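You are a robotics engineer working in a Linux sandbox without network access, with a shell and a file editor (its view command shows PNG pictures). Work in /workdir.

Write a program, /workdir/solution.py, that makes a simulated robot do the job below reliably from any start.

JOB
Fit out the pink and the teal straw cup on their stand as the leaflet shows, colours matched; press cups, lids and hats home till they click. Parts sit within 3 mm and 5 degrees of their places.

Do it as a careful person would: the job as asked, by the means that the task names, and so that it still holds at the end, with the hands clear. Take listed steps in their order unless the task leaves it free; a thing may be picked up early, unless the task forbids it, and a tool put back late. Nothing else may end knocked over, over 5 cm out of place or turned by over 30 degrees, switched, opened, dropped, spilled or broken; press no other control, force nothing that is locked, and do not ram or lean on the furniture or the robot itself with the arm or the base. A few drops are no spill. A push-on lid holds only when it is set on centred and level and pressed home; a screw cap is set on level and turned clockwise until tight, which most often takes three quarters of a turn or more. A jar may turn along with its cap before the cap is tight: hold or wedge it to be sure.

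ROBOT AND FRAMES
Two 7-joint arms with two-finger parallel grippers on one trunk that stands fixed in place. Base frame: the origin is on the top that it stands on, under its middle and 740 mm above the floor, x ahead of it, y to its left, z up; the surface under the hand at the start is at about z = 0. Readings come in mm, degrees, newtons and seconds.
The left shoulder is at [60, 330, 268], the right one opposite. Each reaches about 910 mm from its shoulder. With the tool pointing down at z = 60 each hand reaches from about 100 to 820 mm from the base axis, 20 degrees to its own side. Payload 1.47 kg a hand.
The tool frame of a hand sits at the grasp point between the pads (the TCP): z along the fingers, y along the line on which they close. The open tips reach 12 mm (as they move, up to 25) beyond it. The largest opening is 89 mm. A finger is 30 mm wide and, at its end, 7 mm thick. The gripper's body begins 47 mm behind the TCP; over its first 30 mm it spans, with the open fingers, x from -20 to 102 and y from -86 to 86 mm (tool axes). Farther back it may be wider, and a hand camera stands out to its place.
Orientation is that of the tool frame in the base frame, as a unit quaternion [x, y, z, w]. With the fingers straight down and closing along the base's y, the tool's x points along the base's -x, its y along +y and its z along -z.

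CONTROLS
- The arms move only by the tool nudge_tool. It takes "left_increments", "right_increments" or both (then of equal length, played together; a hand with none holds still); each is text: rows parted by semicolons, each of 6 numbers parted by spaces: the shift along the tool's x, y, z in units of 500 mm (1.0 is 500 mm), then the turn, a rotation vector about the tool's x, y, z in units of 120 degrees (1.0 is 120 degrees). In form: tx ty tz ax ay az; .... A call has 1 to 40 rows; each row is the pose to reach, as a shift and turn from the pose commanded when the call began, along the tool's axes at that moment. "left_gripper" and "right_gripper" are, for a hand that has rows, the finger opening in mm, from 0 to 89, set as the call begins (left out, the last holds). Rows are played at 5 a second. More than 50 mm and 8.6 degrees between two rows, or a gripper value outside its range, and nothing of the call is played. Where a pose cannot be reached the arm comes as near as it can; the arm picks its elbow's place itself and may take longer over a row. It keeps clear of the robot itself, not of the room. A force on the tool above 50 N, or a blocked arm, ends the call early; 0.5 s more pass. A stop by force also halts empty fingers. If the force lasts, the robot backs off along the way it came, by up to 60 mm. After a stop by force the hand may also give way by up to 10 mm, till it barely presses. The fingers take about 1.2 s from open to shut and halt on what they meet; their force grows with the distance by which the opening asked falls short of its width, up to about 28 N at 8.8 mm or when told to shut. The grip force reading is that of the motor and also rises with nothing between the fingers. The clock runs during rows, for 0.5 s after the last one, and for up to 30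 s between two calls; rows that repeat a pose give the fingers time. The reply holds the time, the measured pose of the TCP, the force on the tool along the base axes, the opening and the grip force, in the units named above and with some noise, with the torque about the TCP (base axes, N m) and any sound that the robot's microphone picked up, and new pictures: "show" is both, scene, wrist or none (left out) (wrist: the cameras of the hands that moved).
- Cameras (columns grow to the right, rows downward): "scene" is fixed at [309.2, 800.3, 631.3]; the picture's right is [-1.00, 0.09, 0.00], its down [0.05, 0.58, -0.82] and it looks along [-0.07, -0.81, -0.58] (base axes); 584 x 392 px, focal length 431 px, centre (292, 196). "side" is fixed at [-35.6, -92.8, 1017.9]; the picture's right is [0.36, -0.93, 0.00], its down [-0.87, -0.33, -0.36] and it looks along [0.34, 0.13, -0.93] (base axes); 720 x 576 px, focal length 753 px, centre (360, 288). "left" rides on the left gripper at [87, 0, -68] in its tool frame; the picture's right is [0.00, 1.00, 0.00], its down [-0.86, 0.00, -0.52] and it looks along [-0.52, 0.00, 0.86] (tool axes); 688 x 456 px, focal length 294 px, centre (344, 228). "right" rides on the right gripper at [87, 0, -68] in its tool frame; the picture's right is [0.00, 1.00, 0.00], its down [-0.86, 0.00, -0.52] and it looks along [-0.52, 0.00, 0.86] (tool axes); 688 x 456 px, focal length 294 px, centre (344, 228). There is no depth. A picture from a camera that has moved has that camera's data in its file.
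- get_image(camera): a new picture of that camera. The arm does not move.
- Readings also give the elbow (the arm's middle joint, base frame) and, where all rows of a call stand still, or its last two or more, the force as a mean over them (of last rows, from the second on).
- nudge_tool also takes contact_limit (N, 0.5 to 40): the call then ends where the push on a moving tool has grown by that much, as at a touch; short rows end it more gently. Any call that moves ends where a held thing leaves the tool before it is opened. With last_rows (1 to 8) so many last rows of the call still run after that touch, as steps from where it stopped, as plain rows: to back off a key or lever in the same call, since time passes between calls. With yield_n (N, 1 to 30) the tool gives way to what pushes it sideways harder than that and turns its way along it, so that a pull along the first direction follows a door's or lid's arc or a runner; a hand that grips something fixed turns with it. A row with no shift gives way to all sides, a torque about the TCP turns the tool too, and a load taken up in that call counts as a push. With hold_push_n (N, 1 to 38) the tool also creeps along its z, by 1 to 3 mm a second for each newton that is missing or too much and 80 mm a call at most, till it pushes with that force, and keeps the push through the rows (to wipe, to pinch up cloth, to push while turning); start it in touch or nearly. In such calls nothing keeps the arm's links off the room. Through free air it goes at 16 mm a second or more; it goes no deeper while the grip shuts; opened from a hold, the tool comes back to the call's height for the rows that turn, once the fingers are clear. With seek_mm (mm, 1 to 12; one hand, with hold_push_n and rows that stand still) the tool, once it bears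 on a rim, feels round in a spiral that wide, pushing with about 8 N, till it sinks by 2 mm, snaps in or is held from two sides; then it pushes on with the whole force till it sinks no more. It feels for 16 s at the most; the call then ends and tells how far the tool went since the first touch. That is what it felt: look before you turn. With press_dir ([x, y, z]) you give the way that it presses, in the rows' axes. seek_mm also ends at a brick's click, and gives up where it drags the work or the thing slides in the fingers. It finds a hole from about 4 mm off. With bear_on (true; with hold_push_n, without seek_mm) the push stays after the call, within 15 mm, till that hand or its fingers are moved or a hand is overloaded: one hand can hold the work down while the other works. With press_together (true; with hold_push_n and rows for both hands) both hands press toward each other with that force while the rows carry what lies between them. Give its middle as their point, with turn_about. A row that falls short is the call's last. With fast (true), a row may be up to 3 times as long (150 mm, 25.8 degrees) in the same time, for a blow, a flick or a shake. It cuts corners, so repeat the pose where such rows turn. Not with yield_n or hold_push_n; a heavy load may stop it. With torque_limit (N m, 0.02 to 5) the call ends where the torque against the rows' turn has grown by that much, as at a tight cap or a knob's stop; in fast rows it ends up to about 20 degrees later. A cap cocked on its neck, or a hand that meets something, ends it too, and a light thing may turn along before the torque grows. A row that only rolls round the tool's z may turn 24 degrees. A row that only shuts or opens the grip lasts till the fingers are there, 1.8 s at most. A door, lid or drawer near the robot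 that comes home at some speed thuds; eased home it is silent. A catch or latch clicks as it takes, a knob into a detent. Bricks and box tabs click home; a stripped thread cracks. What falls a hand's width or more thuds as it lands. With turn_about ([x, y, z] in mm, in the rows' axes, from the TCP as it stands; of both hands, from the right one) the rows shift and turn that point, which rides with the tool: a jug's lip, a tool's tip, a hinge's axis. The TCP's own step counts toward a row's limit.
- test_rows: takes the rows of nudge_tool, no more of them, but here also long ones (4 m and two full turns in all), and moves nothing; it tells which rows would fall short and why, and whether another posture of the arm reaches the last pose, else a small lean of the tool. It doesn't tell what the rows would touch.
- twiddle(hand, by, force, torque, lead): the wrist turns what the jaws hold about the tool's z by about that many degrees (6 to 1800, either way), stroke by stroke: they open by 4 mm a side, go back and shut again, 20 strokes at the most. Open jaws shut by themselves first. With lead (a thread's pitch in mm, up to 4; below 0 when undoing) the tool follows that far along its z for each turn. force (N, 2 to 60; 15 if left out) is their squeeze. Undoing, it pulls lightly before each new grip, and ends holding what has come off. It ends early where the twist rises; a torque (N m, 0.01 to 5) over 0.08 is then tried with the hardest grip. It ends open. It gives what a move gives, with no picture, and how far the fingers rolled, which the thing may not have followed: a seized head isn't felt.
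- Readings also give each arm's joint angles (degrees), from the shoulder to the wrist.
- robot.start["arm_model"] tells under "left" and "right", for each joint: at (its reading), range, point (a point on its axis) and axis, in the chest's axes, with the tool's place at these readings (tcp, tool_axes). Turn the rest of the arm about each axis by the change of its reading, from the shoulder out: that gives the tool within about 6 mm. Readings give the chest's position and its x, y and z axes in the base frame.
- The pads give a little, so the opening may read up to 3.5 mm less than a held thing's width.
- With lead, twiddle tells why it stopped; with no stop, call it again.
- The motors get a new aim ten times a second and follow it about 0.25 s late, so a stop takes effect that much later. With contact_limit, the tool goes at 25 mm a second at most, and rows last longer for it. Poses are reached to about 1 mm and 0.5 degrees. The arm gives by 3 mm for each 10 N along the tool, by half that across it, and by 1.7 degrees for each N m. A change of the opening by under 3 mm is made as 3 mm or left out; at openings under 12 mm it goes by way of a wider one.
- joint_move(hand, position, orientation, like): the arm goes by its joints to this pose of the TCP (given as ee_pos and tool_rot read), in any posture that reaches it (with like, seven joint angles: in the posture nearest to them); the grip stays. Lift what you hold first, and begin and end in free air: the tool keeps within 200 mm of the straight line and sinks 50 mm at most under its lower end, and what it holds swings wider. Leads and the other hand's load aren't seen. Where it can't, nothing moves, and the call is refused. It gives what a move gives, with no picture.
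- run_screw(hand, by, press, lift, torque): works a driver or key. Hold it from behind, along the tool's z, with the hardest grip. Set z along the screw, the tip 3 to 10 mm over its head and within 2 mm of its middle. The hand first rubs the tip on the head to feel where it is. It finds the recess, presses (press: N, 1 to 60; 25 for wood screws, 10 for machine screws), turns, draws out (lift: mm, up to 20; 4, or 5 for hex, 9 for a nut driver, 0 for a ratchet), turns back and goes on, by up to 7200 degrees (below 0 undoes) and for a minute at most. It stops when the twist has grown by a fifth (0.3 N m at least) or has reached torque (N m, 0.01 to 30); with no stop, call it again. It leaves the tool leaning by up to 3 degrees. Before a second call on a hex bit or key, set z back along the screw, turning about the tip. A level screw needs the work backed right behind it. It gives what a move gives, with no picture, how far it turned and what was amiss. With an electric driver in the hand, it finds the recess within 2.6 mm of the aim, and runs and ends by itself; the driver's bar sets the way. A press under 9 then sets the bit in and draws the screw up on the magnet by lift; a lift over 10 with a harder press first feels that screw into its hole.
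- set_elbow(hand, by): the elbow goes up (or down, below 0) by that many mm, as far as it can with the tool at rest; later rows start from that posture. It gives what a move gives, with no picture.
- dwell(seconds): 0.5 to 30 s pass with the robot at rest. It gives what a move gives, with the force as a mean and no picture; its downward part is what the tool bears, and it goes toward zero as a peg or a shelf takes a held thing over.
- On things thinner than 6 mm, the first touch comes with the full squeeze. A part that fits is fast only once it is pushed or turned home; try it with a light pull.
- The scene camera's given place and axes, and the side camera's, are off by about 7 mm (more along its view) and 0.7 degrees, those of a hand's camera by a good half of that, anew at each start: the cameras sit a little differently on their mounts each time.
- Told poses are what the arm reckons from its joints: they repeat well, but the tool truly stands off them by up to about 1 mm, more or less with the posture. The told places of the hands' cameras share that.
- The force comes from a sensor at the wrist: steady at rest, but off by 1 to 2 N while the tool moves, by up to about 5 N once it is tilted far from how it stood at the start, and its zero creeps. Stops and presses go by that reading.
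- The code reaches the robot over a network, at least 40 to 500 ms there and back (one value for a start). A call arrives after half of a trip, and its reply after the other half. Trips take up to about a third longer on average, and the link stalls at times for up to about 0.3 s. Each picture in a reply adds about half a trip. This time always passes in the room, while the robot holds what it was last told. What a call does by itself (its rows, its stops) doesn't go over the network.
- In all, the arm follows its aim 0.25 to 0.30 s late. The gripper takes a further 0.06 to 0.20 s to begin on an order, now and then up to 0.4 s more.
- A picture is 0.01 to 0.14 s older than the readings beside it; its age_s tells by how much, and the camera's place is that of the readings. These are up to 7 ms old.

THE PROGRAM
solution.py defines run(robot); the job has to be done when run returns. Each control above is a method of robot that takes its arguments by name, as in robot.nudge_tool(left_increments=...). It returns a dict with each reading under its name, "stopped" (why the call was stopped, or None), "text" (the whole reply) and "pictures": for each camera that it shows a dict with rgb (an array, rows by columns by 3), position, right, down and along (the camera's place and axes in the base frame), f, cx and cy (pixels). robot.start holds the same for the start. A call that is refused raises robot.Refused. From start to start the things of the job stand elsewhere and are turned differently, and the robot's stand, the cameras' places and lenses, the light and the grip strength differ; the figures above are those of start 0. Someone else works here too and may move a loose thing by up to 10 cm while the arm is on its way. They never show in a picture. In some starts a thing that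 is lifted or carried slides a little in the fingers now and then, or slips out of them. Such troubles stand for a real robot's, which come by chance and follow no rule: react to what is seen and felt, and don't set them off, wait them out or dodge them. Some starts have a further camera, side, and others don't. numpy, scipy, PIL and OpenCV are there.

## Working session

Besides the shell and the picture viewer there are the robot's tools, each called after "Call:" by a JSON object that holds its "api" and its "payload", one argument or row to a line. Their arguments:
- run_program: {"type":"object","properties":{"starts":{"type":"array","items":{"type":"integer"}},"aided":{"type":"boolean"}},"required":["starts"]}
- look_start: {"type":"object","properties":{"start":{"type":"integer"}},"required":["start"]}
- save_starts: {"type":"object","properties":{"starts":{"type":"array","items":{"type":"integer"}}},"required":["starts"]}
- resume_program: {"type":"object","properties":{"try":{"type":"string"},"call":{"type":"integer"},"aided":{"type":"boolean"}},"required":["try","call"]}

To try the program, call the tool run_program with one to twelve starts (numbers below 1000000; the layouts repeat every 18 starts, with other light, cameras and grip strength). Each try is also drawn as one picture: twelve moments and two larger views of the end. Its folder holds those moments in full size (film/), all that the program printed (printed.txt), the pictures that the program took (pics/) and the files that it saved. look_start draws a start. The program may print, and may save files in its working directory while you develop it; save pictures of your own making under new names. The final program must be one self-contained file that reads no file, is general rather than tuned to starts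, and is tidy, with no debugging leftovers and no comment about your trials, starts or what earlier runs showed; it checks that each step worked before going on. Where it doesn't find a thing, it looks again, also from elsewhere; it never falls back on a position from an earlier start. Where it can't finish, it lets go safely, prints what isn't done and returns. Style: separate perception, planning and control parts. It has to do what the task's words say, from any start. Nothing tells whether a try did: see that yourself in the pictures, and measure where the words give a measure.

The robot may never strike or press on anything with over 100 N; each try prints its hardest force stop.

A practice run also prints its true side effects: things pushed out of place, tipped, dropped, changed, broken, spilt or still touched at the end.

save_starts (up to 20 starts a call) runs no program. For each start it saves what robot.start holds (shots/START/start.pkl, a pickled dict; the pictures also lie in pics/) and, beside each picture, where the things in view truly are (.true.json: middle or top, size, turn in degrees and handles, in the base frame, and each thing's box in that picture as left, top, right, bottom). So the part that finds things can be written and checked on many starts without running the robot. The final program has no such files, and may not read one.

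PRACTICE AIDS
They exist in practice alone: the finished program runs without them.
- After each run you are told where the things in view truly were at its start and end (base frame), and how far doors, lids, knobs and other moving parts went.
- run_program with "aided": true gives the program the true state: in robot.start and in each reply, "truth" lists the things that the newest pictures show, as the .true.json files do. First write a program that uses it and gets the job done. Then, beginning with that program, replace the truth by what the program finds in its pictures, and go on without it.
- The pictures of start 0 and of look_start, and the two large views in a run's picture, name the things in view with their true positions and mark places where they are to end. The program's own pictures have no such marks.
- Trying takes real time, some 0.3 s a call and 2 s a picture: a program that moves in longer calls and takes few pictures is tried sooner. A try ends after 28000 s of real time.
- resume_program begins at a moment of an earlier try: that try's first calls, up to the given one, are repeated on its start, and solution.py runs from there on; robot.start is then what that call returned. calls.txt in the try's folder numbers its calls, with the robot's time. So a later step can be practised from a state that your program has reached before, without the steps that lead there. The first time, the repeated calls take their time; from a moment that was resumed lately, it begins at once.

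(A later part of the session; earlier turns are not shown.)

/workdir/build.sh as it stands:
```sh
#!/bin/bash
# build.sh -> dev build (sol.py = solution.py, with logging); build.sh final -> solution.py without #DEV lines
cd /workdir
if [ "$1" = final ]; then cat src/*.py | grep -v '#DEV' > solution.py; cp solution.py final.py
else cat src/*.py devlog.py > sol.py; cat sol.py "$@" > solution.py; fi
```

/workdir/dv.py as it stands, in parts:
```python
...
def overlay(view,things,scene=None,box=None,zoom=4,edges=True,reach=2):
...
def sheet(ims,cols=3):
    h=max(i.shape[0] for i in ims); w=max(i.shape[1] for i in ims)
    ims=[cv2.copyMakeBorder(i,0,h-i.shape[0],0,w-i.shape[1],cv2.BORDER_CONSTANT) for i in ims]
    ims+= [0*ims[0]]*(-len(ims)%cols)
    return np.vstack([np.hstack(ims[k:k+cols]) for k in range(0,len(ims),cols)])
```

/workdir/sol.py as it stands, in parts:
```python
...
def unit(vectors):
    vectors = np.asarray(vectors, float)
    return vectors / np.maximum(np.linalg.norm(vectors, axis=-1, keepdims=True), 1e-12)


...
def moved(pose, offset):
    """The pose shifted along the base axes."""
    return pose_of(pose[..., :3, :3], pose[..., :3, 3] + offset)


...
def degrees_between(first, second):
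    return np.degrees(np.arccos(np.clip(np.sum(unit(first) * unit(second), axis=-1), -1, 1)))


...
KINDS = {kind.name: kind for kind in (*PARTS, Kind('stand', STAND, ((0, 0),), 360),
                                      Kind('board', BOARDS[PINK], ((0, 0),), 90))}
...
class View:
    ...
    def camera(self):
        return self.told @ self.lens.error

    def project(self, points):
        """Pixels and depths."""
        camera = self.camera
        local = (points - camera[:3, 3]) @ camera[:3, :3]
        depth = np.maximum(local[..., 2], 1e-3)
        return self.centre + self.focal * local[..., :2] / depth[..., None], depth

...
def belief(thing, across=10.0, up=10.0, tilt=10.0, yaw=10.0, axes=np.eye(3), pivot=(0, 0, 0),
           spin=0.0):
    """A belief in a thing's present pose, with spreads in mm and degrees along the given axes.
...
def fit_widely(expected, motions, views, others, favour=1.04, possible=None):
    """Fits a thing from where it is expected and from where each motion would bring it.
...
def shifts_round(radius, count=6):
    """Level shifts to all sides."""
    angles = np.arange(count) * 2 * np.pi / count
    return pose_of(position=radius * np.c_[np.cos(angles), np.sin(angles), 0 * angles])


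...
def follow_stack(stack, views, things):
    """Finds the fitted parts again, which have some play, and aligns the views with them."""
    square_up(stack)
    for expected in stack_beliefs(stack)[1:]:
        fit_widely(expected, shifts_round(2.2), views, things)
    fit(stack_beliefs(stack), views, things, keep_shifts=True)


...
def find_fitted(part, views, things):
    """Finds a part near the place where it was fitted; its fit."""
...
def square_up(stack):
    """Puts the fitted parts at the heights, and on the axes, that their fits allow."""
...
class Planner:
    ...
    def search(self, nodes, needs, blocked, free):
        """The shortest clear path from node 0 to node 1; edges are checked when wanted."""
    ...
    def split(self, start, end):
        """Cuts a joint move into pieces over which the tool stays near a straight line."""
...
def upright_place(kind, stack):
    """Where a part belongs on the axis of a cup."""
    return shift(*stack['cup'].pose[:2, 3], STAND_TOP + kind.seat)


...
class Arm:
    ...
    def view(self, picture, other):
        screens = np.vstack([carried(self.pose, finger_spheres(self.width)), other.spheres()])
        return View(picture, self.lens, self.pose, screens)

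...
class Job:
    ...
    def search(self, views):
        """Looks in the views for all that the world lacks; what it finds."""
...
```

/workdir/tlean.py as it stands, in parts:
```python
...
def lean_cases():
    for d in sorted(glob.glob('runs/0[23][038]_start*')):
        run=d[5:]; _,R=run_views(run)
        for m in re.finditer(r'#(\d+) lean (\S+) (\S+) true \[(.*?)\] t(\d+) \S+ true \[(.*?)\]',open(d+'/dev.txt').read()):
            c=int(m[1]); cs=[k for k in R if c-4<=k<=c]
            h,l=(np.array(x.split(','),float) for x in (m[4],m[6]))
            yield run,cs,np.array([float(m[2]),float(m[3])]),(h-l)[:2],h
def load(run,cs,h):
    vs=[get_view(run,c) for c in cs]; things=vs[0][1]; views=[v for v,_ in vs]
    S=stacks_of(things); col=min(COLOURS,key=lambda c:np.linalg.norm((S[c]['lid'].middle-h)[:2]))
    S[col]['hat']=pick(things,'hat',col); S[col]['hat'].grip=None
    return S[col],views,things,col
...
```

```bash
cd /workdir; cat src/70_work.py; grep -n "def sidelong" -A32 src/50_planning.py; cat tline.py | head -40; cat dv.py
```

```text
SURVEY_HEIGHT = 380.0
TOUCH = 4.0           # The force that counts as a touch.
GRIPPED_PUSH = 10.0   # What the pads can push with before a part slides through them.
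GIVE = 0.7            # About how far arm and fingers give for each newton, at the most.


class Worker:
    """Moves one arm safely about the world, to look, to take parts and to fit them."""

    def __init__(self, world, arm, other):
        self.world, self.arm, self.other = world, arm, other
        self.planner = Planner(world, arm, other)
        self.parked, self.pinch = False, None

    def look(self):
        view = self.arm.look(self.other)
        note_view(self, view)  #DEV
        return view

    def high_pose(self):
        return self.planner.above(self.arm.aim, laden_spheres(self.arm.opening, self.arm.load))

    def rise(self):
        """Straight up to the travelling height. Where the robot will not pass so near to
        itself, the hand first moves out from the foot of its arm."""
        arm = self.arm
        for _ in range(4):
            if self.high_pose()[2, 3] < arm.aim[2, 3] + 2:
                return
            stopped = arm.move(self.high_pose(), 30.0)
            if stopped == OUT_OF_REACH:
                arm.feel(moved(arm.aim, 15 * unit(self.planner.from_foot(arm.aim[:3, 3]))), TOUCH)
            elif stopped:
                break
        raise Mishap(f'the {arm.side} arm cannot rise')

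    def travel(self, ways):
        """To the upper end of the first of the ways to which there is a route; that way."""
        self.parked = False
        self.rise()
        for way in islice(ways, 5):
            route = self.planner.route(way.posture)
            if route and all(self.arm.swing(posture) for posture in route):
                return way
            note('no way:', 'refused' if route else 'no route')  #DEV
        raise NoWay(f'the {self.arm.side} arm finds no clear route')

    def descend(self, way):
        if self.arm.aim[2, 3] > way.tool[2, 3] + 2:
            self.arm.glide(way.tool)

    def go(self, ways):
        self.descend(self.travel(ways))

    def look_down(self, x, y):
        self.go(self.planner.overhead((x, y, SURVEY_HEIGHT), (0.6 * x + 132, y, 0)))
        return self.look()

    def park(self):
        if not self.parked:
            y = 450 if self.arm.side == 'left' else -330
            self.go(self.planner.overhead((330, y, SURVEY_HEIGHT + 20), (330, y, 0)))
            self.parked = True

    def open_up(self, opening=FULL_OPENING):
        """Sets the opening of an empty hand, up in free air."""
        if self.arm.load is None and abs(self.arm.opening - opening) > 1:
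            self.rise()
            self.arm.set_fingers(opening)

    def seize(self, part, grasp):
        """From the stand-off: round the part, shut on it and lift it."""
        arm, tool = self.arm, part.pose @ grasp.hold
        stand_off = tool @ shift(z=-STAND_OFF)
        arm.glide(tool @ shift(z=5 - STAND_OFF))
        if arm.feel(tool, TOUCH + 1):
            short = np.linalg.norm(arm.pose[:3, 3] - tool[:3, 3])
            if short > 2.5:
                arm.glide(stand_off, 10)
                raise Mishap(f'the fingers met something {short:.0f} mm short of the {part.name}')
            arm.glide(arm.aim @ shift(z=-1))
        arm.wait()
        grip, self.pinch = inverse(arm.pose) @ part.pose, grasp.pinch
        arm.set_fingers(max(grasp.pinch.width - 10, 0))
        if not self.still_holds():
            width = arm.width
            arm.set_fingers(grasp.opening)
            arm.glide(stand_off, 10)
            raise Mishap(f'the fingers shut to {width:.0f} mm on the {part.name}')
        arm.load, part.grip = part, grip
        if arm.feel(moved(arm.aim, Z * 60), 14):
            self.let_go()
            raise Mishap(f'the {part.name} does not come free')

    def shove(self, part):
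        """Pushes a part out of a nook with the shut fingers."""
        arm = self.arm
        self.open_up(0)
        way = self.travel(shoves(self.planner, part))
        end = arm.chain.tool(way.last_posture)[0]
        note('shove', part, (end - way.tool)[:3, 3], degrees_between(end[:3, 2], -Z))  #DEV
        self.descend(replace(way, tool=moved(way.tool, Z * 25)))
        if not arm.feel(way.tool, TOUCH):
            arm.feel(end, TOUCH)
            arm.glide(moved(arm.aim, 6 * unit((way.tool - end)[:3, 3])))
        self.rise()

    def holds(self):
        return -5.5 < self.arm.width - self.pinch.width < 2.5

    def still_holds(self):
        self.arm.wait()
        return self.holds()

    def check_load(self):
        if not self.holds():
            raise Mishap(f'the {self.arm.load.name} slipped out of the fingers')

    def deliveries(self, goals, entry, pinch=None):
        """Ways to bring the load, held as it is, over one of the goals."""
        planner = GraspPlanner(self.planner, self.arm.load, pinch or self.pinch, goals, entry)
        return planner.deliveries(inverse(self.arm.load.grip), least=-1.0)

    def ways_to_rest(self):
        """Ways to bring the load over a place to put it down; at worst, leaning as it does."""
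        where = self.world, self.arm.load, self.arm.side
        for goals in () if self.pinch.makeshift else resting_places(*where):
            yield from self.deliveries(goals, 0)
        yield from self.deliveries(as_it_lies(*where), 0, replace(self.pinch, makeshift=True))

    def height_over(self, goal):
        return (inverse(goal) @ self.arm.load.pose)[2, 3]

    def tool_for(self, goal, height):
        """The tool pose that has the load at this height over the goal."""
        return goal @ shift(z=height) @ inverse(self.arm.load.grip)

    def lower(self, goal, entry):
        """Lowers the load onto the goal till it touches; the height that is left."""
        self.arm.glide(self.tool_for(goal, entry + 5), 8)
        self.arm.wait()
        self.arm.feel(self.tool_for(goal, -6), TOUCH, 4)
        note('felt', round(self.height_over(goal), 1))  #DEV
        return self.height_over(goal)

    def ease(self):
        """Takes the push off the tool without moving it."""
        self.arm.wait()
        self.arm.glide(moved(self.arm.aim, Z * (self.arm.pose - self.arm.aim)[2, 3]))

    def push(self, goal):
        """Pushes the load on as hard as the pads allow; the height that is left."""
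        self.arm.feel(self.tool_for(goal, -GIVE * GRIPPED_PUSH), GRIPPED_PUSH, 2)
        self.ease()
        note('pushed', round(self.height_over(goal), 1), self.arm.microphone.clicked)  #DEV
        return self.height_over(goal)

    def insert(self, kind, goal, feel_round):
        """Brings the lined-up load into its fit; whether it went in. Where it stops on the rim
        or misses, it is tried a little to each side if so asked, and else drawn back."""
        offsets = [(0, 0)]
        if feel_round:
            offsets += [radius * np.array([np.cos(angle), np.sin(angle)])
                        for radius in (1.1, 2.2, 3.3)
                        for angle in np.arange(6) * np.pi / 3 + radius]
        for offset in offsets:
            aside = goal @ shift(*offset)
            height = self.lower(aside, kind.entry)
            if height < kind.entry - 3 and (height > 3 or kind.purchase):
                height = self.push(aside)
            missed = kind.purchase and height < -5
            if self.arm.microphone.clicked or height < min(kind.entry / 2, 15) and not missed:
                return True
            self.arm.glide(self.tool_for(aside, kind.entry + 5), 8)
        self.arm.glide(self.tool_for(goal, kind.entry + HOVER), 8)
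        return False

    def let_go(self):
        """Opens the fingers a little and draws them up; first back, if they would hook the part."""
        arm, part = self.arm, self.arm.load
        arm.set_fingers(self.pinch.width + RELEASE)
        part.grip, arm.load = None, None
        if hooks(arm.pose, arm.opening, part):
            note('hooks', part)  #DEV
            arm.glide(arm.aim @ shift(z=-STAND_OFF), 12)
        arm.glide(moved(arm.aim, Z * 50), 12)

    def forget_load(self):
        """After a slip, the fingers let go of whatever they may have shut on instead."""
        if self.planner.hand_gaps(self.arm.aim, laden_spheres(self.pinch.width)) < 25:
            self.let_go()
        self.arm.load = None

    def poise(self, kind, place, turns):
        """Brings the fingers over a fitted part, turned by one of these angles."""
        tools = pressing_tool(kind, place @ turn(Z, turns), poised=True)
        self.open_up(kind.purchase.opening + 14 * kind.purchase.grips)
        self.go(self.planner.viewpoints(tools, np.zeros(len(tools))))

    def press(self, kind, place, force):
        """From over a fitted part, gets a purchase on it and presses it down."""
        arm, opening = self.arm, self.arm.opening
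        place = place @ turn(Z, heading(arm.aim) + 180 - heading(place))
        clear = pressing_tool(kind, place, poised=True)
        arm.glide(clear, 8)
        if self.get_purchase(kind.purchase, pressing_tool(kind, place)) and force:
            arm.feel(arm.aim @ shift(z=GIVE * force), force, 2)
            note('pressed', (arm.pose - pressing_tool(kind, place))[2, 3].round(1), arm.force, arm.width, arm.microphone.clicked)  #DEV
            self.ease()
        arm.set_fingers(opening)
        arm.glide(clear, 12)

    def get_purchase(self, purchase, seat):
        """Brings the fingers round a part, or their tips onto it; whether they bear on it.
        Tips come down slowly, since a knock may latch a part before it is home."""
        arm = self.arm
        if not purchase.grips:
            return arm.feel(seat @ shift(z=7), TOUCH, 2) and (arm.pose - seat)[2, 3] < 5
        if arm.feel(seat, TOUCH) and (arm.pose - seat)[2, 3] > 5:
            return False
        arm.set_fingers(purchase.opening - 10)
        return abs(arm.width - purchase.opening) < 4
181:    def sidelong(self, target, other_eye, skip):
182-        """Ways to look from the side at a point and at what the other hand holds there,
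183-        unlike the view from the other eye."""
184-        azimuths, rises, distances = np.array(list(product(
185-            np.radians(np.arange(0, 360, 15)), np.radians([22, 34, 48]), (200, 245, 300)))).T
186-        ways = np.c_[np.cos(rises) * np.cos(azimuths), np.cos(rises) * np.sin(azimuths),
187-                     np.sin(rises)]
188-        sights = target + ways[:, None] * np.arange(45, 200, 12)[:, None]
189-        robot = self.other.spheres()
190-        gaps = np.minimum(self.world.gaps(sights, skip=skip).min(1),
191-                          (np.linalg.norm(sights[:, :, None] - robot[:, :3], axis=-1)
192-                           - robot[:, 3]).min((1, 2)))
193-        costs = 6 * np.exp(-np.maximum(gaps, -10) / 10) + (distances - 200) / 50 + rises
194-        other_way = unit(other_eye - target)
195-        costs += 3 * (ways @ other_way) ** 4 + 3 * (unit(ways[:, :2]) @ unit(other_way[:2])) ** 4
196-        costs += 1.5 * (1 - ways[:, 1] * np.sign(self.arm.chain.points[0, 1]))
197-        eyes, load = target + ways * distances[:, None], self.other.load
198-        if load is not None:
199-            points = apply(load.pose, self.random.choice(load.shape.edges.point, 60))
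200-            costs += [9 * screened(points, eye, robot).mean() ** 2 for eye in eyes]
201-        rolls = np.array([0, 180, 135, 225, 90, 270])
202-        tools = np.vstack([camera_tool(eye, target, rolls) for eye in eyes])
203-        return self.viewpoints(tools, np.add.outer(costs, [0, 0, 0.3, 0.3, 0.5, 0.5]).ravel())
204-
205-    def gaps(self, postures):
206-        tools = self.arm.chain.tool(postures)
207-        spheres = laden_spheres(self.arm.opening, self.arm.load)
208-        return np.min([self.arm_gaps(postures), self.hand_gaps(tools, spheres),
209-                       lowest(tools, spheres) - self.world.safe_height], axis=0)
210-
211-    def route(self, goal, spreads=(0, 10, 18, 28, 40)):
212-        """Postures to pass through, by joint moves, from the present one to the goal; none if
213-        there is no clear route. Detours are drawn at random, with these spreads in degrees."""
"""offline line-ups from the grip as seized"""
from dv import *
import sys,re
from rp import job_at
def stacks_of(things):
    stand=pick(things,'stand'); out={}
    for col in COLOURS:
        seat=apply(stand.pose,[[SEAT_OFFSETS[col],0,0]])[0]; out[col]={'stand':stand}
        for k in PARTS:
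            for t in things:
                if t.name==k.name and np.linalg.norm((t.pose[:3,3]-seat)[:2])<8 and t.grip is None: out[col][k.name]=t
    return out
def cases(run,kinds):
    d,R=run_views(run); L=open(d+'/dev.txt').read().split('=== GRASP')[1:]
    W={int(m[1]):m[2] for l in open(d+'/replies.txt') for m in [re.match(r"#(\d+) dwell",l)] if 0}
    for blk in L:
        m=re.match(r' <([a-z]+?)[pt]? .* w([\d.]+) .*lean \d+/(\d+)',blk); c0=re.search(r'#(\d+) held',blk); c1=re.search(r'#(\d+) lineup',blk)
        if m[1] not in kinds or not c0 or not c1: continue
        c0,c1=int(c0[1]),int(c1[1]); yield m[1],float(m[2]),m[3],c0,[c for c in R if c0<c<=c1]
def run_case(run,name,w,c0,cs):
    v0,t0=get_view(run,c0); grip=next(t for t in t0 if t.grip is not None).grip
    vs=[get_view(run,c) for c in cs]; things=vs[0][1]; views=[v for v,_ in vs]
    part=next(t for t in things if t.grip is not None); tool=views[0].tool; part.grip=grip; part.pose=before=tool@grip
    S=stacks_of(things); stand=pick(things,'stand')
    col=min(COLOURS,key=lambda col:np.linalg.norm(apply(stand.pose,[[SEAT_OFFSETS[col],0,0]])[0][:2]-part.pose[:2,3]))
    pinch=next((p for p in KINDS[name].pinches if abs(p.width-w)<.05),KINDS[name].pinches[0])
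    mid=part.middle
    ok=see_together(part,tool,w,pinch,S[col],views,things)
    key={'handles':'ring'}.get(name,name); T=min([t for t in views[0].truth if t['name'].split()[-1]==key],key=lambda t:np.linalg.norm(t['centre']-part.middle))
    return part,before,mid,np.array(T['centre']),T['tilt'],ok,views,things
if __name__=='__main__':
    kinds=sys.argv[1].split(','); M.SIG=float(sys.argv[2]); M.note=lambda *a:0; M.note_lineup=lambda *a:0
    E=[]
    for d in sorted(sum([glob.glob(f'runs/{p}_start*') for p in sys.argv[3:]],[])):
        run=d[5:]
        for name,w,pitch,c0,cs in cases(run,kinds):
            part,before,mid,T,tilt,ok,views,_=run_case(run,name,w,c0,cs)
            E.append((np.linalg.norm(mid-T),np.linalg.norm(part.middle-T)))
            if max(E[-1])>1.8 or not ok: print(run,name,c0,'p',pitch,len(cs),'prior err',(mid-T).round(1),'post',(part.middle-T).round(1),'tilt',round(float(degrees_between(before[:3,2],Z))),round(float(degrees_between(part.pose[:3,2],Z))),tilt,ok,flush=True)
    print(len(E),'median',np.median(E,0).round(2),'rms',np.sqrt(np.mean(np.square(E),0)).round(2))
"""dev helpers"""
import pickle,cv2,numpy as np,time
import sol as M
from sol import *
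from mont import *
KN={'boot':'BOOT','cup':'CUP','ring':'RING','lid':'LID','straw':'STRAW','charm':'CHARM','hat':'HAT','stand':'STAND'}
def load(path):
    st,log=pickle.load(open(path,'rb')); L={'left':Lens(),'right':Lens()}; V=[];T=[]
    for l in log:
        p=l[2]; C=pose_of(Rotation.from_matrix(np.array([p['right'],p['down'],p['along']]).T).as_matrix(),p['position'])
        tool=l[4] if len(l)>4 else C@inverse(CAMERA_MOUNT)
        v=View(p,L[l[0]],tool,carried(tool,finger_spheres(l[1]))); v.raw=p['rgb']; v.side=l[0]; V.append(v)
        for t in l[3] or []:
            if not any(o['name']==t['name'] and np.linalg.norm(np.subtract(o['centre'],t['centre']))<30 for o in T): T.append(t)
    return st,V,T,L
def from_truth(t):
    k=t['name'].split()[-1]
    if k not in KN: return None
    sh=getattr(M,KN[k]); col=PINK if 'pink' in t['name'] else TEAL if 'teal' in t['name'] else None
    P=shift(*t['centre'])@turn(Z,t['yaw'])@turn(Y,t['tilt'])@shift(*-sh.middle)
    return Thing(k,sh,P,col)
def overlay(view,things,scene=None,box=None,zoom=4,edges=True,reach=2):
    im=cv2.cvtColor(view.raw if hasattr(view,'raw') else np.clip(view.rgb,0,255).astype(np.uint8),cv2.COLOR_RGB2BGR)
    if box is None: box=(0,0,im.shape[1],im.shape[0])
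    x0,y0,x1,y1=[int(round(b)) for b in box]
    A=np.array([[zoom,0,-x0*zoom+(zoom-1)/2],[0,zoom,-y0*zoom+(zoom-1)/2]],float)
    out=cv2.warpAffine(im,A,(int((x1-x0)*zoom),int((y1-y0)*zoom)),flags=cv2.INTER_CUBIC)
    for t in things:
        c=contour_of(t,view,scene or things)
        if not len(c.points): continue
        px=view.project(apply(t.pose,c.points))[0]; f,cl=find_edges(c,reach)
        for p,q,w in zip(px,f,cl):
            P=A@np.r_[p,1]; Q=A@np.r_[q,1]
            if edges and w>0.2: cv2.line(out,tuple((P*16).astype(int)),tuple((Q*16).astype(int)),(0,0,255),1,cv2.LINE_AA,4)
            cv2.circle(out,tuple((P*16).astype(int)),int(16*(0.9 if zoom>=2 else 0.5)),(0,255,255) if w>0.2 else (255,80,0),-1,cv2.LINE_AA,4)
    return out
def crop(view,t,scene,size=340,pad=1.15,**k):
    px=view.project(apply(t.pose,t.shape.edges.point))[0]; c=(px.min(0)+px.max(0))/2; r=max(int(np.ptp(px,axis=0).max()/2*pad),12)
    c=np.round(c); return overlay(view,[t],scene,(c[0]-r,c[1]-r,c[0]+r,c[1]+r),size/(2*r),**k)
def tw(a,b): return (twist_between(a,b)*[1,1,1,57.3,57.3,57.3]).round(2)
np.set_printoptions(suppress=True,linewidth=160)

def start_views(st,L):
    T={h:pose_of(Rotation.from_quat(st[h+"_tool_rot"]).as_matrix(),st[h+"_ee_pos"]) for h in L}
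    return [View(st["pictures"][h],L[h],T[h],carried(T[h],finger_spheres(88.8))) for h in ("left","right")]
    return [View(st['pictures'][h],L[h],pose_of(Rotation.from_quat(st[h+'_tool_rot']).as_matrix(),st[h+'_ee_pos']),88.8) for h in ('left','right')]

import glob
def run_views(run):
    d=glob.glob(f'runs/*{run}*')[0]; return d,{v['call']:dict(v,things=[('ring' if t[0]=='handles' else t[0],*t[1:]) for t in v['things']]) for v in pickle.load(open(d+'/views.pkl','rb'))}
def get_view(run,call,lenses=None):
    d,R=run_views(run); r=R[call]
    f=[x for x in sorted(glob.glob(f'{d}/pics/*.png'),key=lambda x:int(x.split('/')[-1].split('_')[0])) if '/000_' not in x][list(R).index(call)-len(R)]
    rgb=cv2.cvtColor(cv2.imread(f),cv2.COLOR_BGR2RGB)
    lens=Lens(r['error'] if lenses is None else lenses[r['side']],r['gains'])
    v=View({'rgb':rgb,'f':294.1,'cx':344.,'cy':228.},lens,r['tool'],r['screens']); v.raw=rgb; v.side=r['side']; v.truth=r['truth']
    things=[Thing(n,BOARDS[c] if n=='board' else LEAFLET if n=='leaflet' else KINDS[n].shape,p,c,g) for n,c,p,g in r['things']]
    return v,things
def pick(things,name,colour=None,near=None):
    c=[t for t in things if t.name==name and (colour is None or t.colour==colour)]
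    return c[0] if near is None else min(c,key=lambda t:np.linalg.norm(t.middle-near))
def sheet(ims,cols=3):
    h=max(i.shape[0] for i in ims); w=max(i.shape[1] for i in ims)
    ims=[cv2.copyMakeBorder(i,0,h-i.shape[0],0,w-i.shape[1],cv2.BORDER_CONSTANT) for i in ims]
    ims+= [0*ims[0]]*(-len(ims)%cols)
    return np.vstack([np.hstack(ims[k:k+cols]) for k in range(0,len(ims),cols)])
```

```bash
cd /workdir; for d in runs/0[23][038]_start*; do echo "$d: $(grep -E '#[0-9]+ lean ' $d/dev.txt | python3 -c "
import sys,re
for l in sys.stdin:
    m=re.search(r'#(\d+) lean (\S+) (\S+) true \[(.*?)\] t(\d+) \S+ true \[(.*?)\]',l)
    if not m: continue
    h,k=[[float(v) for v in x.split(',')] for x in (m[4],m[6])]
    print('#%s e(%s,%s) t(%d,%d);'%(m[1],m[2],m[3],h[0]-k[0],h[1]-k[1]),end=' ')
")"; done
```

```text
runs/020_start128: 
runs/020_start133: 
runs/020_start141: 
runs/023_start126: #545 e(-2.8,0.7) t(-2,0); #558 e(-1.7,-4.2) t(-1,0); #568 e(-4.2,0.8) t(0,0); #613 e(0.3,0.1) t(0,0); 
runs/023_start128: #586 e(0.6,-0.1) t(1,0); #638 e(1.1,0.0) t(1,0); 
runs/023_start131: #620 e(2.0,3.0) t(2,1); #634 e(1.4,-1.8) t(0,0); #644 e(-2.3,-3.3) t(1,0); #695 e(-1.0,-2.7) t(-1,-2); #709 e(-3.9,2.7) t(0,0); #719 e(-1.3,-1.7) t(1,0); 
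runs/023_start133: #667 e(-0.5,0.1) t(0,0); #744 e(0.2,-0.4) t(0,0); 
runs/023_start134: #557 e(-0.1,0.3) t(0,0); #600 e(0.7,0.5) t(1,0); 
runs/023_start138: #634 e(-0.1,0.9) t(-1,1); #677 e(0.3,0.7) t(1,0); 
runs/023_start139: #592 e(-6.4,-2.4) t(-4,-2); #602 e(-3.4,1.8) t(-2,0); #612 e(0.9,2.3) t(1,0); #658 e(-0.4,5.0) t(0,5); #670 e(-2.5,0.0) t(0,1); #680 e(-1.0,-4.8) t(1,0); 
runs/023_start141: #570 e(0.1,-0.0) t(0,0); #608 e(-0.1,0.4) t(1,0); 
runs/023_start143: #553 e(-0.4,-0.1) t(0,0); #601 e(-0.3,0.3) t(0,0); 
runs/028_start181: 
runs/028_start183: 
runs/028_start184: #561 e(-0.5,1.6) t(0,0); #577 e(-0.5,-0.1) t(0,0); #694 e(0.1,-0.0) t(0,0); 
runs/028_start186: #548 e(0.0,0.6) t(1,0); #587 e(-0.6,0.2) t(-1,0); 
runs/028_start189: #608 e(-2.1,2.4) t(-2,1); #626 e(-0.9,-0.3) t(1,0); #674 e(0.3,-0.4) t(1,0); 
runs/028_start190: #542 e(0.2,0.1) t(0,-1); #589 e(-0.8,-0.1) t(0,0); 
runs/028_start191: #555 e(-1.1,0.5) t(0,1); #608 e(-1.0,-0.1) t(0,1); 
runs/028_start194: 
runs/028_start196: #640 e(-1.5,-0.0) t(0,2); #678 e(2.9,1.2) t(3,1); #695 e(-0.9,2.2) t(0,1); #709 e(-2.5,-0.0) t(0,0); 
runs/030_start210: #895 e(-2.5,4.6) t(-2,4); #911 e(1.1,-0.1) t(2,0); #1002 e(0.3,0.1) t(0,-1); 
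runs/030_start211: #804 e(1.0,-2.1) t(1,0); #818 e(-0.5,-1.5) t(1,-1); 
runs/030_start212: #901 e(-0.2,-0.0) t(0,0); 
runs/030_start213: #833 e(-0.4,-0.5) t(0,0); #928 e(-0.2,-0.4) t(0,-1); 
runs/030_start214: #1255 e(-2.8,4.3) t(-3,5); #1271 e(-1.9,-1.0) t(0,0); #1285 e(-0.5,2.0) t(0,1); #1390 e(-2.5,-1.6) t(-2,-1); #1409 e(0.2,-0.2) t(0,0); 
runs/030_start215: #649 e(0.2,-0.6) t(0,0); 
runs/033_start360: #569 e(-1.5,4.0) t(0,4); #586 e(0.4,-0.8) t(2,1); #625 e(1.9,-2.4) t(2,-3); #641 e(-0.5,-1.9) t(2,-1); #655 e(-0.5,-1.3) t(2,-2); 
runs/033_start361: 
runs/033_start362: #591 e(0.1,0.6) t(0,0); #638 e(-0.1,-2.3) t(0,-2); #656 e(-2.0,-0.0) t(0,0); #670 e(0.2,0.5) t(0,1); 
runs/033_start365: #573 e(-0.5,1.5) t(0,0); #618 e(1.7,2.7) t(2,2); #635 e(-1.0,1.4) t(0,0); #649 e(-1.3,-0.4) t(0,0); 
runs/033_start366: #579 e(-0.5,0.7) t(0,1); #619 e(-0.2,0.6) t(1,1); 
runs/033_start367: #577 e(2.8,2.0) t(3,2); #595 e(-1.0,1.3) t(0,0); #609 e(-2.3,-0.5) t(-1,0); #624 e(-0.1,-0.9) t(0,0); #669 e(0.1,-3.6) t(0,-4); #686 e(-2.1,0.5) t(0,0); #700 e(-1.3,-1.1) t(0,0); #714 e(-1.5,2.0) t(0,0); 
runs/033_start368: #642 e(-0.1,2.7) t(0,2); #659 e(-0.7,0.0) t(0,0); #701 e(0.3,0.7) t(0,0); 
runs/033_start371: #625 e(-0.5,0.9) t(0,1); #715 e(-0.3,-0.5) t(1,0); 
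runs/033_start373: #578 e(1.4,0.4) t(3,2); #670 e(-0.5,0.2) t(0,0); 
```

```bash
cd /workdir; cat > tl2.py <<'E'
from tlean import *
want=[a.split(':') for a in sys.argv[1:]]
ims=[]
for run,cs,old,true,h in lean_cases():
    if not cs or not any(w[0] in run and int(w[1])-4<=max(cs)<=int(w[1]) for w in want): continue
    st,views,things,col=load(run,cs,h)
    follow_stack(st,views,things); st['hat'].pose=upright_place(KINDS['hat'],st)
    f=find_fitted(st['hat'],views,things)
    print(run,cs,old,true,(st['hat'].middle-st['lid'].middle).round(1),f.support,f.count,[(v.camera[:3,3]-h).round() for v in views], degrees_between(st['hat'].pose[:3,2],Z))
    print([ (t['name'],t['centre'],t['tilt']) for t in views[-1].truth if np.linalg.norm(np.array(t['centre'])[:2]-h[:2])<10])
    for v in views:
        px=v.project(np.array([st['hat'].middle-Z*28]))[0][0]; r=90*200/np.linalg.norm(v.camera[:3,3]-h)*0.9
        ims.append(overlay(v,[st[k] for k in ('hat','straw','lid')],things,(px[0]-r,px[1]-r,px[0]+r,px[1]+r),480/(2*r)))
cv2.imwrite('v/lean.png',sheet(ims,4))
E
./build.sh >/dev/null; python3 tl2.py 033_start367:686 033_start360:655 033_start373:578 033_start367:714
```

```text
033_start360 [653, 655] [-0.5 -1.3] [ 2. -2.] [-0.5 -1.3 62.6] 0.4394890649297207 173 [array([ 89.,  -1., 138.]), array([  57., -213.,   92.])] 0.4738962959537261
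[('teal cup boot', [298.0, 75.0, 29.0], 0), ('teal handle ring', [298.0, 75.0, 100.0], 0), ('teal straw', [297.0, 75.0, 113.0], 2), ('snowflake charm', [298.0, 75.0, 149.0], 0), ('teal glitter cup', [298.0, 75.0, 78.0], 0), ('teal cup lid', [298.0, 75.0, 136.0], 0), ('teal straw hat', [300.0, 73.0, 199.0], 2)]
033_start367 [684, 686] [-2.1  0.5] [0. 0.] [-2.1  0.5 62.2] 0.3929178462606749 178 [array([ 86., -14., 137.]), array([  61., -226.,   90.])] 0.6377747567868928
[('teal cup boot', [167.0, 14.0, 29.0], 0), ('teal handle ring', [167.0, 14.0, 100.0], 0), ('teal straw', [166.0, 14.0, 113.0], 0), ('snowflake charm', [167.0, 14.0, 149.0], 0), ('teal glitter cup', [167.0, 14.0, 78.0], 0), ('teal cup lid', [167.0, 14.0, 136.0], 0), ('teal straw hat', [167.0, 14.0, 199.0], 0)]
033_start367 [712, 714] [-1.5  2. ] [0. 0.] [-1.5  2.  62.5] 0.41271096317069056 180 [array([ 72., -52., 137.]), array([  -4., -233.,   93.])] 0.17617348148949297
[('teal cup boot', [167.0, 14.0, 29.0], 0), ('teal handle ring', [167.0, 14.0, 100.0], 0), ('teal straw', [167.0, 15.0, 113.0], 0), ('snowflake charm', [167.0, 14.0, 149.0], 0), ('teal glitter cup', [167.0, 14.0, 78.0], 0), ('teal cup lid', [167.0, 14.0, 136.0], 0), ('teal straw hat', [167.0, 14.0, 199.0], 0)]
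033_start373 [576, 578] [1.4 0.4] [3. 2.] [ 1.2  0.2 61.2] 0.569093036633567 174 [array([99., 50., 89.]), array([199., 192., 112.])] 0.22101809368026065
[('pink cup boot', [368.0, -10.0, 29.0], 0), ('pink handle ring', [368.0, -10.0, 100.0], 0), ('pink straw', [367.0, -11.0, 113.0], 3), ('snowflake charm', [369.0, -10.0, 149.0], 0), ('pink glitter cup', [368.0, -10.0, 78.0], 0), ('pink cup lid', [368.0, -10.0, 136.0], 0), ('pink straw hat', [371.0, -8.0, 199.0], 3)]
```

View /workdir/v/lean.png

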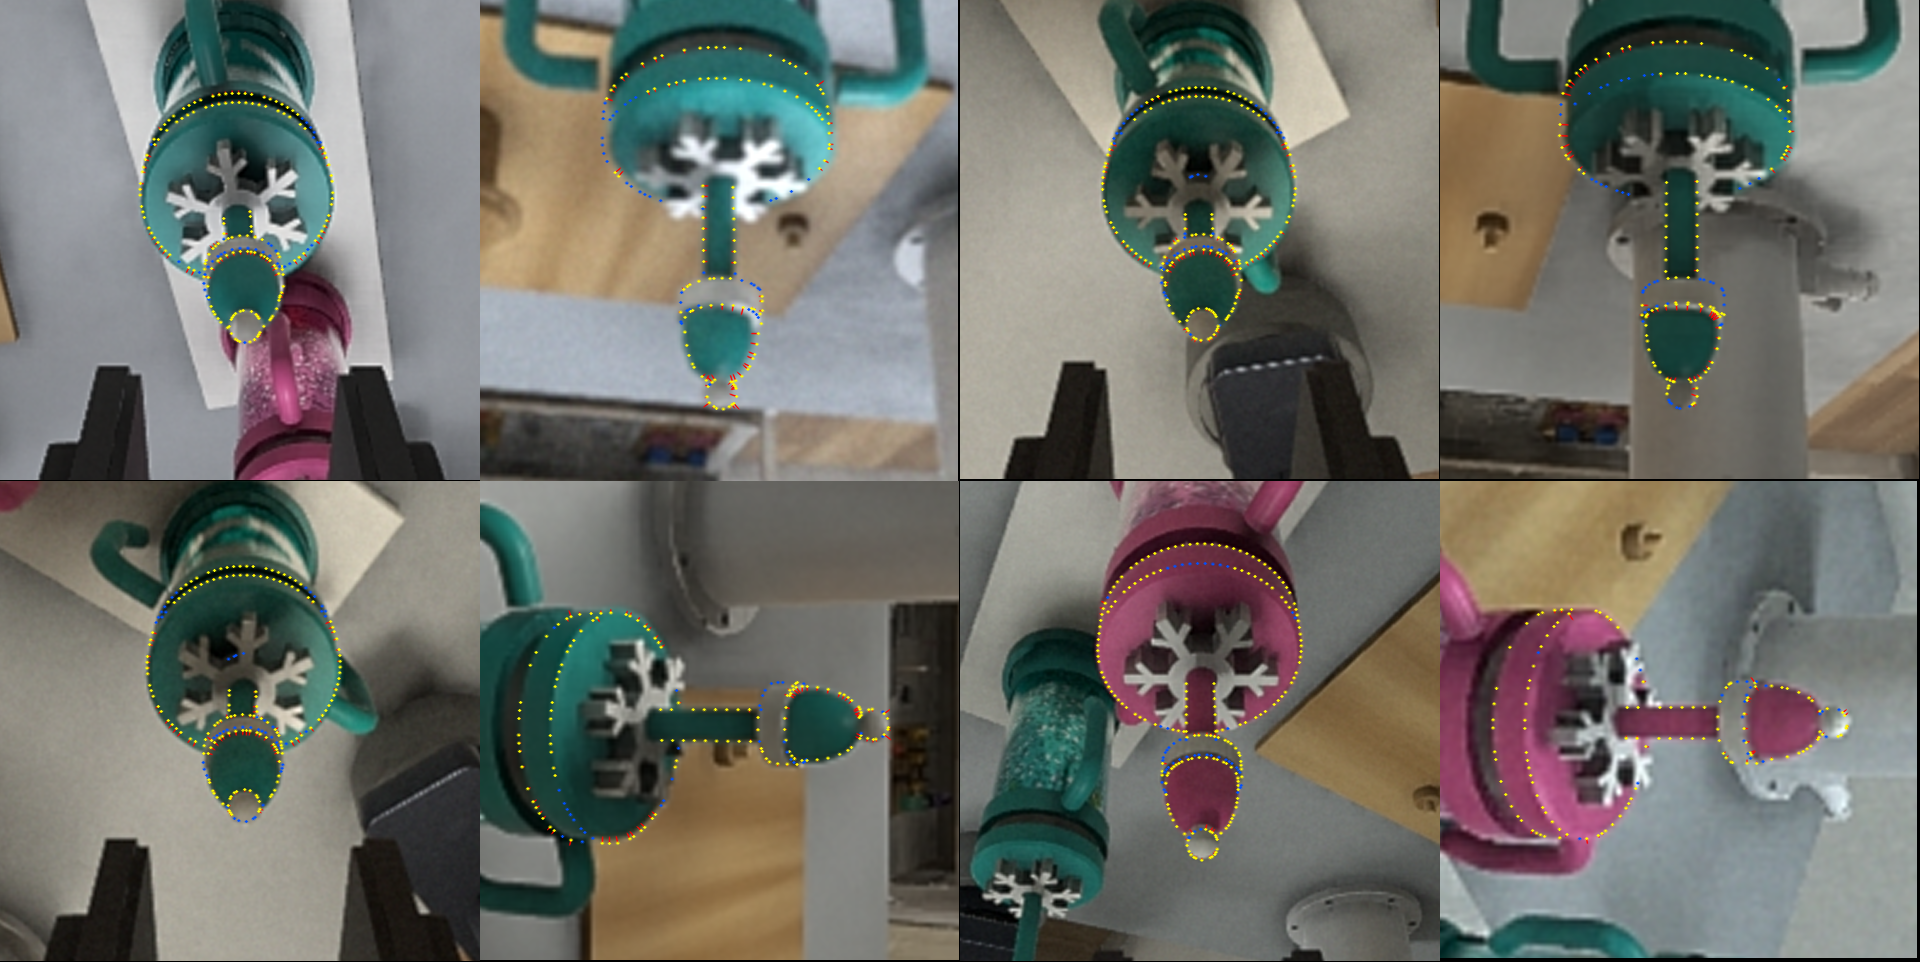

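```bash
cd /workdir; cat > tl3.py <<'E'
from tlean import *
def sideways(stack,view,things,mode):
    hat=replace(stack['hat']); lid=replace(stack['lid'])
    others=[t for t in things if t not in (stack['hat'],stack['lid'])]
    hat.pose=upright_place(KINDS['hat'],stack)
    if mode==0:
        f1=fit_widely(belief(lid,3,1,0.1,0.1),shifts_round(2.2),[view],others+[hat])
    else:
        rs=[replace(stack[n]) for n in ('ring','cup')][:mode]
        others=[t for t in others if t not in [stack[n] for n in ('ring','cup')][:mode]]
        f1=fit_widely(replace(belief(lid,3,1,0.1,0.1),riders=rs),shifts_round(2.2),[view],others+[hat])
        others+=rs
    hat.pose=moved(hat.pose,lid.pose[:3,3]-stack['lid'].pose[:3,3])
    f2=fit_widely(belief(hat,2.5,1,1.5,0.1),[*shifts_round(2),*shifts_round(5,8)],[view],others+[lid])
    aside=unit(np.cross(Z,lid.middle-view.camera[:3,3]))
    return aside[:2],aside@(hat.middle-lid.middle),f1,f2
if __name__=='__main__':
  E=[]
  for run,cs,old,true,h in list(lean_cases())[int(sys.argv[1])::2]:
    if not cs or '023' in run: continue
    st,views,things,col=load(run,cs,h); square_up(st)
    out=[]
    for v in views:
        r=[sideways(st,v,things,m) for m in (0,1,2)]
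        e=[x[1]-x[0]@true for x in r]; E.append(e)
        out.append(f"{(v.camera[:3,3]-h).round()} t{r[0][0]@true:.1f} e{np.round(e,1)} {r[0][2].support:.2f}/{r[0][3].support:.2f}")
    if np.abs(E[-len(views):]).max()>1.2: print(run,cs,true,*out,flush=True)
  E=np.array(E); print(len(E),np.sqrt((E**2).mean(0)).round(2),np.abs(E).max(0).round(1))
E
(python3 tl3.py 0 > o0.txt 2>&1 & python3 tl3.py 1 > o1.txt 2>&1; wait); cat o0.txt o1.txt
```

```text
028_start184 [559, 561] [0. 0.] [ 12. -67. 133.] t0.0 e[0.4 0.1 0.2] 0.75/0.55 [117. 196.  93.] t0.0 e[-0.8 -1.3 -1.1] 0.77/0.66
028_start186 [585, 587] [-1.  0.] [ 32.  13. 149.] t-0.4 e[-0.3  1.7  1.7] 0.68/0.63 [  57. -210.   89.] t1.0 e[-0.8 -0.4 -0.4] 0.69/0.52
028_start189 [624, 626] [1. 0.] [ 79.  44. 140.] t0.5 e[-0.8 -2.5 -0.5] 0.65/0.58 [ 108. -191.   91.] t-0.9 e[0.9 0.9 0.9] 0.64/0.45
028_start190 [540, 542] [ 0. -1.] [-36. -53. 133.] t-0.6 e[0.5 1.8 1.9] 0.50/0.51 [-111.  196.   97.] t-0.5 e[0.5 1.6 1.5] 0.76/0.63
028_start191 [553, 555] [0. 1.] [ 95. -49. -32.] t-0.9 e[0.9 0.9 0.9] 0.83/0.78 [ 61. 219. 100.] t-0.3 e[-0.3 -1.  -1.2] 0.74/0.64
028_start196 [693, 695] [0. 1.] [ 46. -78. 135.] t-0.5 e[0.2 0.2 0.2] 0.46/0.49 [-113. -201.   99.] t0.5 e[-0.   2.6  2.5] 0.70/0.30
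033_start360 [567, 569] [0. 4.] [ 57. -20. 129.] t-3.8 e[0.4 0.4 0.5] 0.64/0.42 [ 48. 181.  80.] t-1.0 e[-0.5 -1.5 -0.6] 0.86/0.56
033_start360 [653, 655] [ 2. -2.] [ 89.  -1. 137.] t1.9 e[-0.6 -0.1  0.2] 0.47/0.52 [  57. -214.   92.] t-1.4 e[0.7 1.8 1.1] 0.59/0.37
033_start365 [647, 649] [0. 0.] [ 77.  36. 126.] t0.0 e[-0.1  0.3  0.3] 0.46/0.35 [  61. -221.   98.] t0.0 e[-0.4  2.2 -0.1] 0.69/0.52
033_start367 [712, 714] [0. 0.] [ 72. -52. 137.] t0.0 e[-0.6 -0.1 -0.6] 0.49/0.41 [  -5. -233.   93.] t0.0 e[0.1 3.6 0.2] 0.63/0.48
033_start371 [623, 625] [0. 1.] [ 98. -50. -37.] t-0.9 e[0.7 0.7 0.7] 0.79/0.64 [ 62. 227. 100.] t-0.3 e[-0.2 -2.6 -2.6] 0.86/0.75
58 [0.47 1.07 0.82] [0.9 3.6 2.6]
028_start189 [606, 608] [-2.  1.] [ 29. -52. 128.] t1.3 e[-0.2 -0.9 -1.2] 0.69/0.38 [118. 201.  96.] t-2.2 e[-0.6 -0.9 -0.8] 0.84/0.67
028_start191 [606, 608] [0. 1.] [-41. -78. 112.] t0.5 e[-0.3 -0.3 -0.3] 0.41/0.36 [ 197. -115.   93.] t-0.9 e[0.9 2.  1.9] 0.81/0.55
028_start196 [707, 709] [0. 0.] [ 89.  11. 134.] t0.0 e[-0.2 -0.6 -0.2] 0.51/0.39 [  62. -223.   99.] t0.0 e[0.5 1.6 0.1] 0.48/0.50
Traceback (most recent call last):
  File "/workdir/tl3.py", line 21, in <module>
    st,views,things,col=load(run,cs,h); square_up(st)
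                        ~~~~^^^^^^^^^^
  File "/workdir/tlean.py", line 12, in load
    S=stacks_of(things); col=min(COLOURS,key=lambda c:np.linalg.norm((S[c]['lid'].middle-h)[:2]))
                             ~~~^^^^^^^^^^^^^^^^^^^^^^^^^^^^^^^^^^^^^^^^^^^^^^^^^^^^^^^^^^^^^^^^^
  File "/workdir/tlean.py", line 12, in <lambda>
    S=stacks_of(things); col=min(COLOURS,key=lambda c:np.linalg.norm((S[c]['lid'].middle-h)[:2]))
                                                                      ~~~~^^^^^^^
KeyError: 'lid'
```

```bash
cd /workdir; sed -i 's/    st,views,things,col=load(run,cs,h); square_up(st)/    try: st,views,things,col=load(run,cs,h); square_up(st)\n    except KeyError: continue/; s/for m in (0,1,2)/for m in (0,)/; s/>1.2: print/>0.9: print/; s/ or .023. in run//' tl3.py; (python3 tl3.py 0 > o0.txt 2>&1 & python3 tl3.py 1 > o1.txt 2>&1; wait); cat o0.txt o1.txt; grep -n "def upright_place" -A12 src/*.py; grep -n "def pressing_tool" -A14 src/*.py;  grep -n "def mouth_of" -A8 src/*.py
```

```text
023_start138 [632, 634] [-1.  1.] [ 54. -95. -27.] t0.4 e[-0.7] 0.76/0.64 [114. 195.  93.] t-1.4 e[1.1] 0.82/0.71
028_start189 [624, 626] [1. 0.] [ 79.  44. 140.] t0.5 e[-0.8] 0.65/0.58 [ 108. -191.   91.] t-0.9 e[0.9] 0.64/0.45
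028_start191 [553, 555] [0. 1.] [ 95. -49. -32.] t-0.9 e[0.9] 0.83/0.78 [ 61. 219. 100.] t-0.3 e[-0.3] 0.74/0.64
79 [0.45] [1.1]
033_start368 [640, 642] [0. 2.] [ 15. -88. -54.] t-0.3 e[1.8] 0.75/0.48 [159. 158.  98.] t-1.4 e[-0.5] 0.83/0.53
033_start371 [713, 715] [1. 0.] [ -8.  72. -78.] t1.0 e[-0.9] 0.49/0.64 [ 196. -116.   95.] t-0.5 e[0.8] 0.56/0.42
76 [0.45] [1.8]
src/55_grasps.py:276:def upright_place(kind, stack):
src/55_grasps.py-277-    """Where a part belongs on the axis of a cup."""
src/55_grasps.py-278-    return shift(*stack['cup'].pose[:2, 3], STAND_TOP + kind.seat)
src/55_grasps.py-279-
src/55_grasps.py-280-
src/55_grasps.py-281-def pressing_tool(kind, place, poised=False):
src/55_grasps.py-282-    """The tool pose with the finger tips on a part's purchase, or poised clear above the part."""
src/55_grasps.py-283-    height = kind.shape.high[2] + 27 if poised else kind.purchase.height
src/55_grasps.py-284-    return place @ shift(z=height + tip_depth(kind.purchase.opening)) @ turn(Y, 180)
src/55_grasps.py-285-
src/55_grasps.py-286-
src/55_grasps.py-287-def nearest_turn(kind, place, pose):
src/55_grasps.py-288-    """Of the poses that are as good as place, the one that is turned least from pose."""
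src/55_grasps.py:281:def pressing_tool(kind, place, poised=False):
src/55_grasps.py-282-    """The tool pose with the finger tips on a part's purchase, or poised clear above the part."""
src/55_grasps.py-283-    height = kind.shape.high[2] + 27 if poised else kind.purchase.height
src/55_grasps.py-284-    return place @ shift(z=height + tip_depth(kind.purchase.opening)) @ turn(Y, 180)
src/55_grasps.py-285-
src/55_grasps.py-286-
src/55_grasps.py-287-def nearest_turn(kind, place, pose):
src/55_grasps.py-288-    """Of the poses that are as good as place, the one that is turned least from pose."""
src/55_grasps.py-289-    yaw = heading(inverse(place) @ pose)
src/55_grasps.py-290-    return place @ turn(Z, yaw - (wrapped(yaw, kind.period) if kind.period else 0))
src/55_grasps.py-291-
src/55_grasps.py-292-
src/55_grasps.py-293-def free_spot(world, part, side):
src/55_grasps.py-294-    """The middle of a flat and empty patch of the table or a board, on an arm's side."""
src/55_grasps.py-295-    cell = 5.0
src/55_grasps.py:271:def mouth_of(kind, colour, stack):
src/55_grasps.py-272-    """The point just over where a part enters its fit."""
src/55_grasps.py-273-    return apply(place_of(kind, colour, stack), [Z * (kind.entry + 5)])[0]
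src/55_grasps.py-274-
src/55_grasps.py-275-
src/55_grasps.py-276-def upright_place(kind, stack):
src/55_grasps.py-277-    """Where a part belongs on the axis of a cup."""
src/55_grasps.py-278-    return shift(*stack['cup'].pose[:2, 3], STAND_TOP + kind.seat)
src/55_grasps.py-279-
```

```bash
cd /workdir; grep -n "_SUPPORT =\|_SUPPORT, .*=" src/*.py; grep -n "def views_of" -A10 src/*.py; ls runs/033_start373; tail -25 runs/033_start373/dev.txt | cut -c1-220; cat devlog.py | grep -n "def guarded" -A25
```

```text
src/45_search.py:7:CLICKED_SUPPORT, LEAST_SUPPORT, FIRM_SUPPORT, GOOD_SUPPORT = 0.15, 0.28, 0.3, 0.42
src/45_search.py:173:def views_of(point, views, count):
src/45_search.py-174-    """The nearest views that show a point."""
src/45_search.py-175-    showing = [view for view in views if view.inside(view.project(point[None])[0], 10)[0]]
src/45_search.py-176-    return sorted(showing, key=lambda view: np.linalg.norm(view.camera[:3, 3] - point))[:count]
src/45_search.py-177-
src/45_search.py-178-
src/45_search.py-179-def likely_poses(kind, colour, hull, tilt, height, count):
src/45_search.py-180-    """The poses at one kind of rest that agree best with the hull, unlike one another."""
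src/45_search.py-181-    template = template_of(kind, tilt, colour)
src/45_search.py-182-    stride = 2 if kind.name in ('board', 'cup') else 1
src/45_search.py-183-    matches = sorted((match for pose in rest_poses(kind, tilt, height)
calls.txt
dev.txt
film
film.png
pics
printed.txt
replies.txt
solution.py
views.pkl
#569 felt 0.3
#572 pushed -0.8 True
#578 result <hatp [369.7, -9.7, 198.3] t0.5 h25> true [371.0, -8.0, 199.0] t3 y-73.0 off [0.47, 0.25, -0.82, -0.14, 0.06, -0.0] [0.56/179]
#578 lean 1.4 0.4 true [371.0, -8.0, 199.0] t3 y-73.0 true [368.0, -10.0, 136.0] t0 y-41.0
#579 === GRASP <hatt [204.2, 352.8, 15.1] t61.4 h-1>  cost 5.0 w19 open37 lean 39/22 grip [9.8, -0.0, 24.9] cpu 292
#584 still <hatt [204.2, 352.8, 15.1] t61.4 h-1> <hatt [205.3, 352.4, 15.1] t62.6 h-1> [0.68/75]
#588 still <hatt [205.3, 352.4, 15.1] t62.6 h-1> <hatt [205.1, 352.7, 14.9] t64.5 h-1> [0.60/65]
#588 still <hatt [205.1, 352.7, 14.9] t64.5 h-1> <hatt [204.8, 352.6, 14.7] t63.8 h-1> [0.63/141]
#596 TROUBLE Mishap('the left arm was stopped: stopped (left hand): the held thing left the tool; the commanded pose is now the measured one')
#606 in place? <hatt [229.2, 5.6, 199.0] t0.1 h176> true [371.0, -8.0, 199.0] t3 y-73.0 [0.09/168] False
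#633 still <stand [300.1, -4.0, 12.6] t0.0 h176> <stand [300.5, -3.6, 12.4] t0.0 h176> [0.60/952]
#633 search [('hat', 7)] <hatt [188.6, 169.0, 9.4] t105.5 h-146>
#633 strays
#633 === GRASP <hatt [188.6, 169.0, 9.4] t105.5 h-60>  cost 12.7 w19 open37 lean 14/105 grip [11.0, -0.0, 21.2] cpu 308
#637 still <hatt [188.6, 169.0, 9.4] t105.5 h-60> <hatt [188.3, 168.9, 9.1] t106.3 h-60> [0.67/80]
#641 still <hatt [188.3, 168.9, 9.1] t106.3 h-60> <hatt [188.0, 169.5, 8.5] t105.4 h-60> [0.61/107]
#641 still <hatt [188.0, 169.5, 8.5] t105.4 h-60> <hatt [187.9, 169.6, 7.8] t105.7 h-59> [0.63/184]
#651 held [-0.02, 0.03, 0.16, -0.77, -0.05, 0.02] [0.46/103] true [232.0, 1.0, 294.0] t2 y-143.0
#658 held [-0.07, -0.64, 0.33, -0.56, -0.07, 0.01] [0.50/163] true [232.0, 1.0, 226.0] t2 y-142.0
#658 lineup <hatt [232.4, 1.7, 226.6] t1.7 h-125> true [232.0, 1.0, 226.0] t2 y-142.0 [0.50/169] [0.54/179] [0.44/351] [0.45/68] <strawt [234.5, 0.6, 113.0] t0.5 h-64> true [233.0, 2.0, 113.0] t0 y-150.0
#661 felt 0.1
#664 pushed -0.3 True
#670 result <hatt [233.4, 1.2, 199.5] t0.5 h-125> true [233.0, 1.0, 199.0] t0 y-140.0 off [-0.11, 0.22, 0.34, 0.08, -0.06, -0.0] [0.68/225]
#670 lean -0.5 0.2 true [233.0, 1.0, 199.0] t0 y-140.0 true [233.0, 1.0, 136.0] t0 y-137.0
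#675 END cpu 319
50:def guarded(f):
51-    import traceback
52-    try: f()
53-    except Exception as e:
54-        note(traceback.format_exc()); print('EXC', repr(e)[:150])
55-    note('END cpu', round(time.process_time()))
56-    return True
57-def note_trace():
58-    import traceback; note('FAILED', traceback.format_exc())
```

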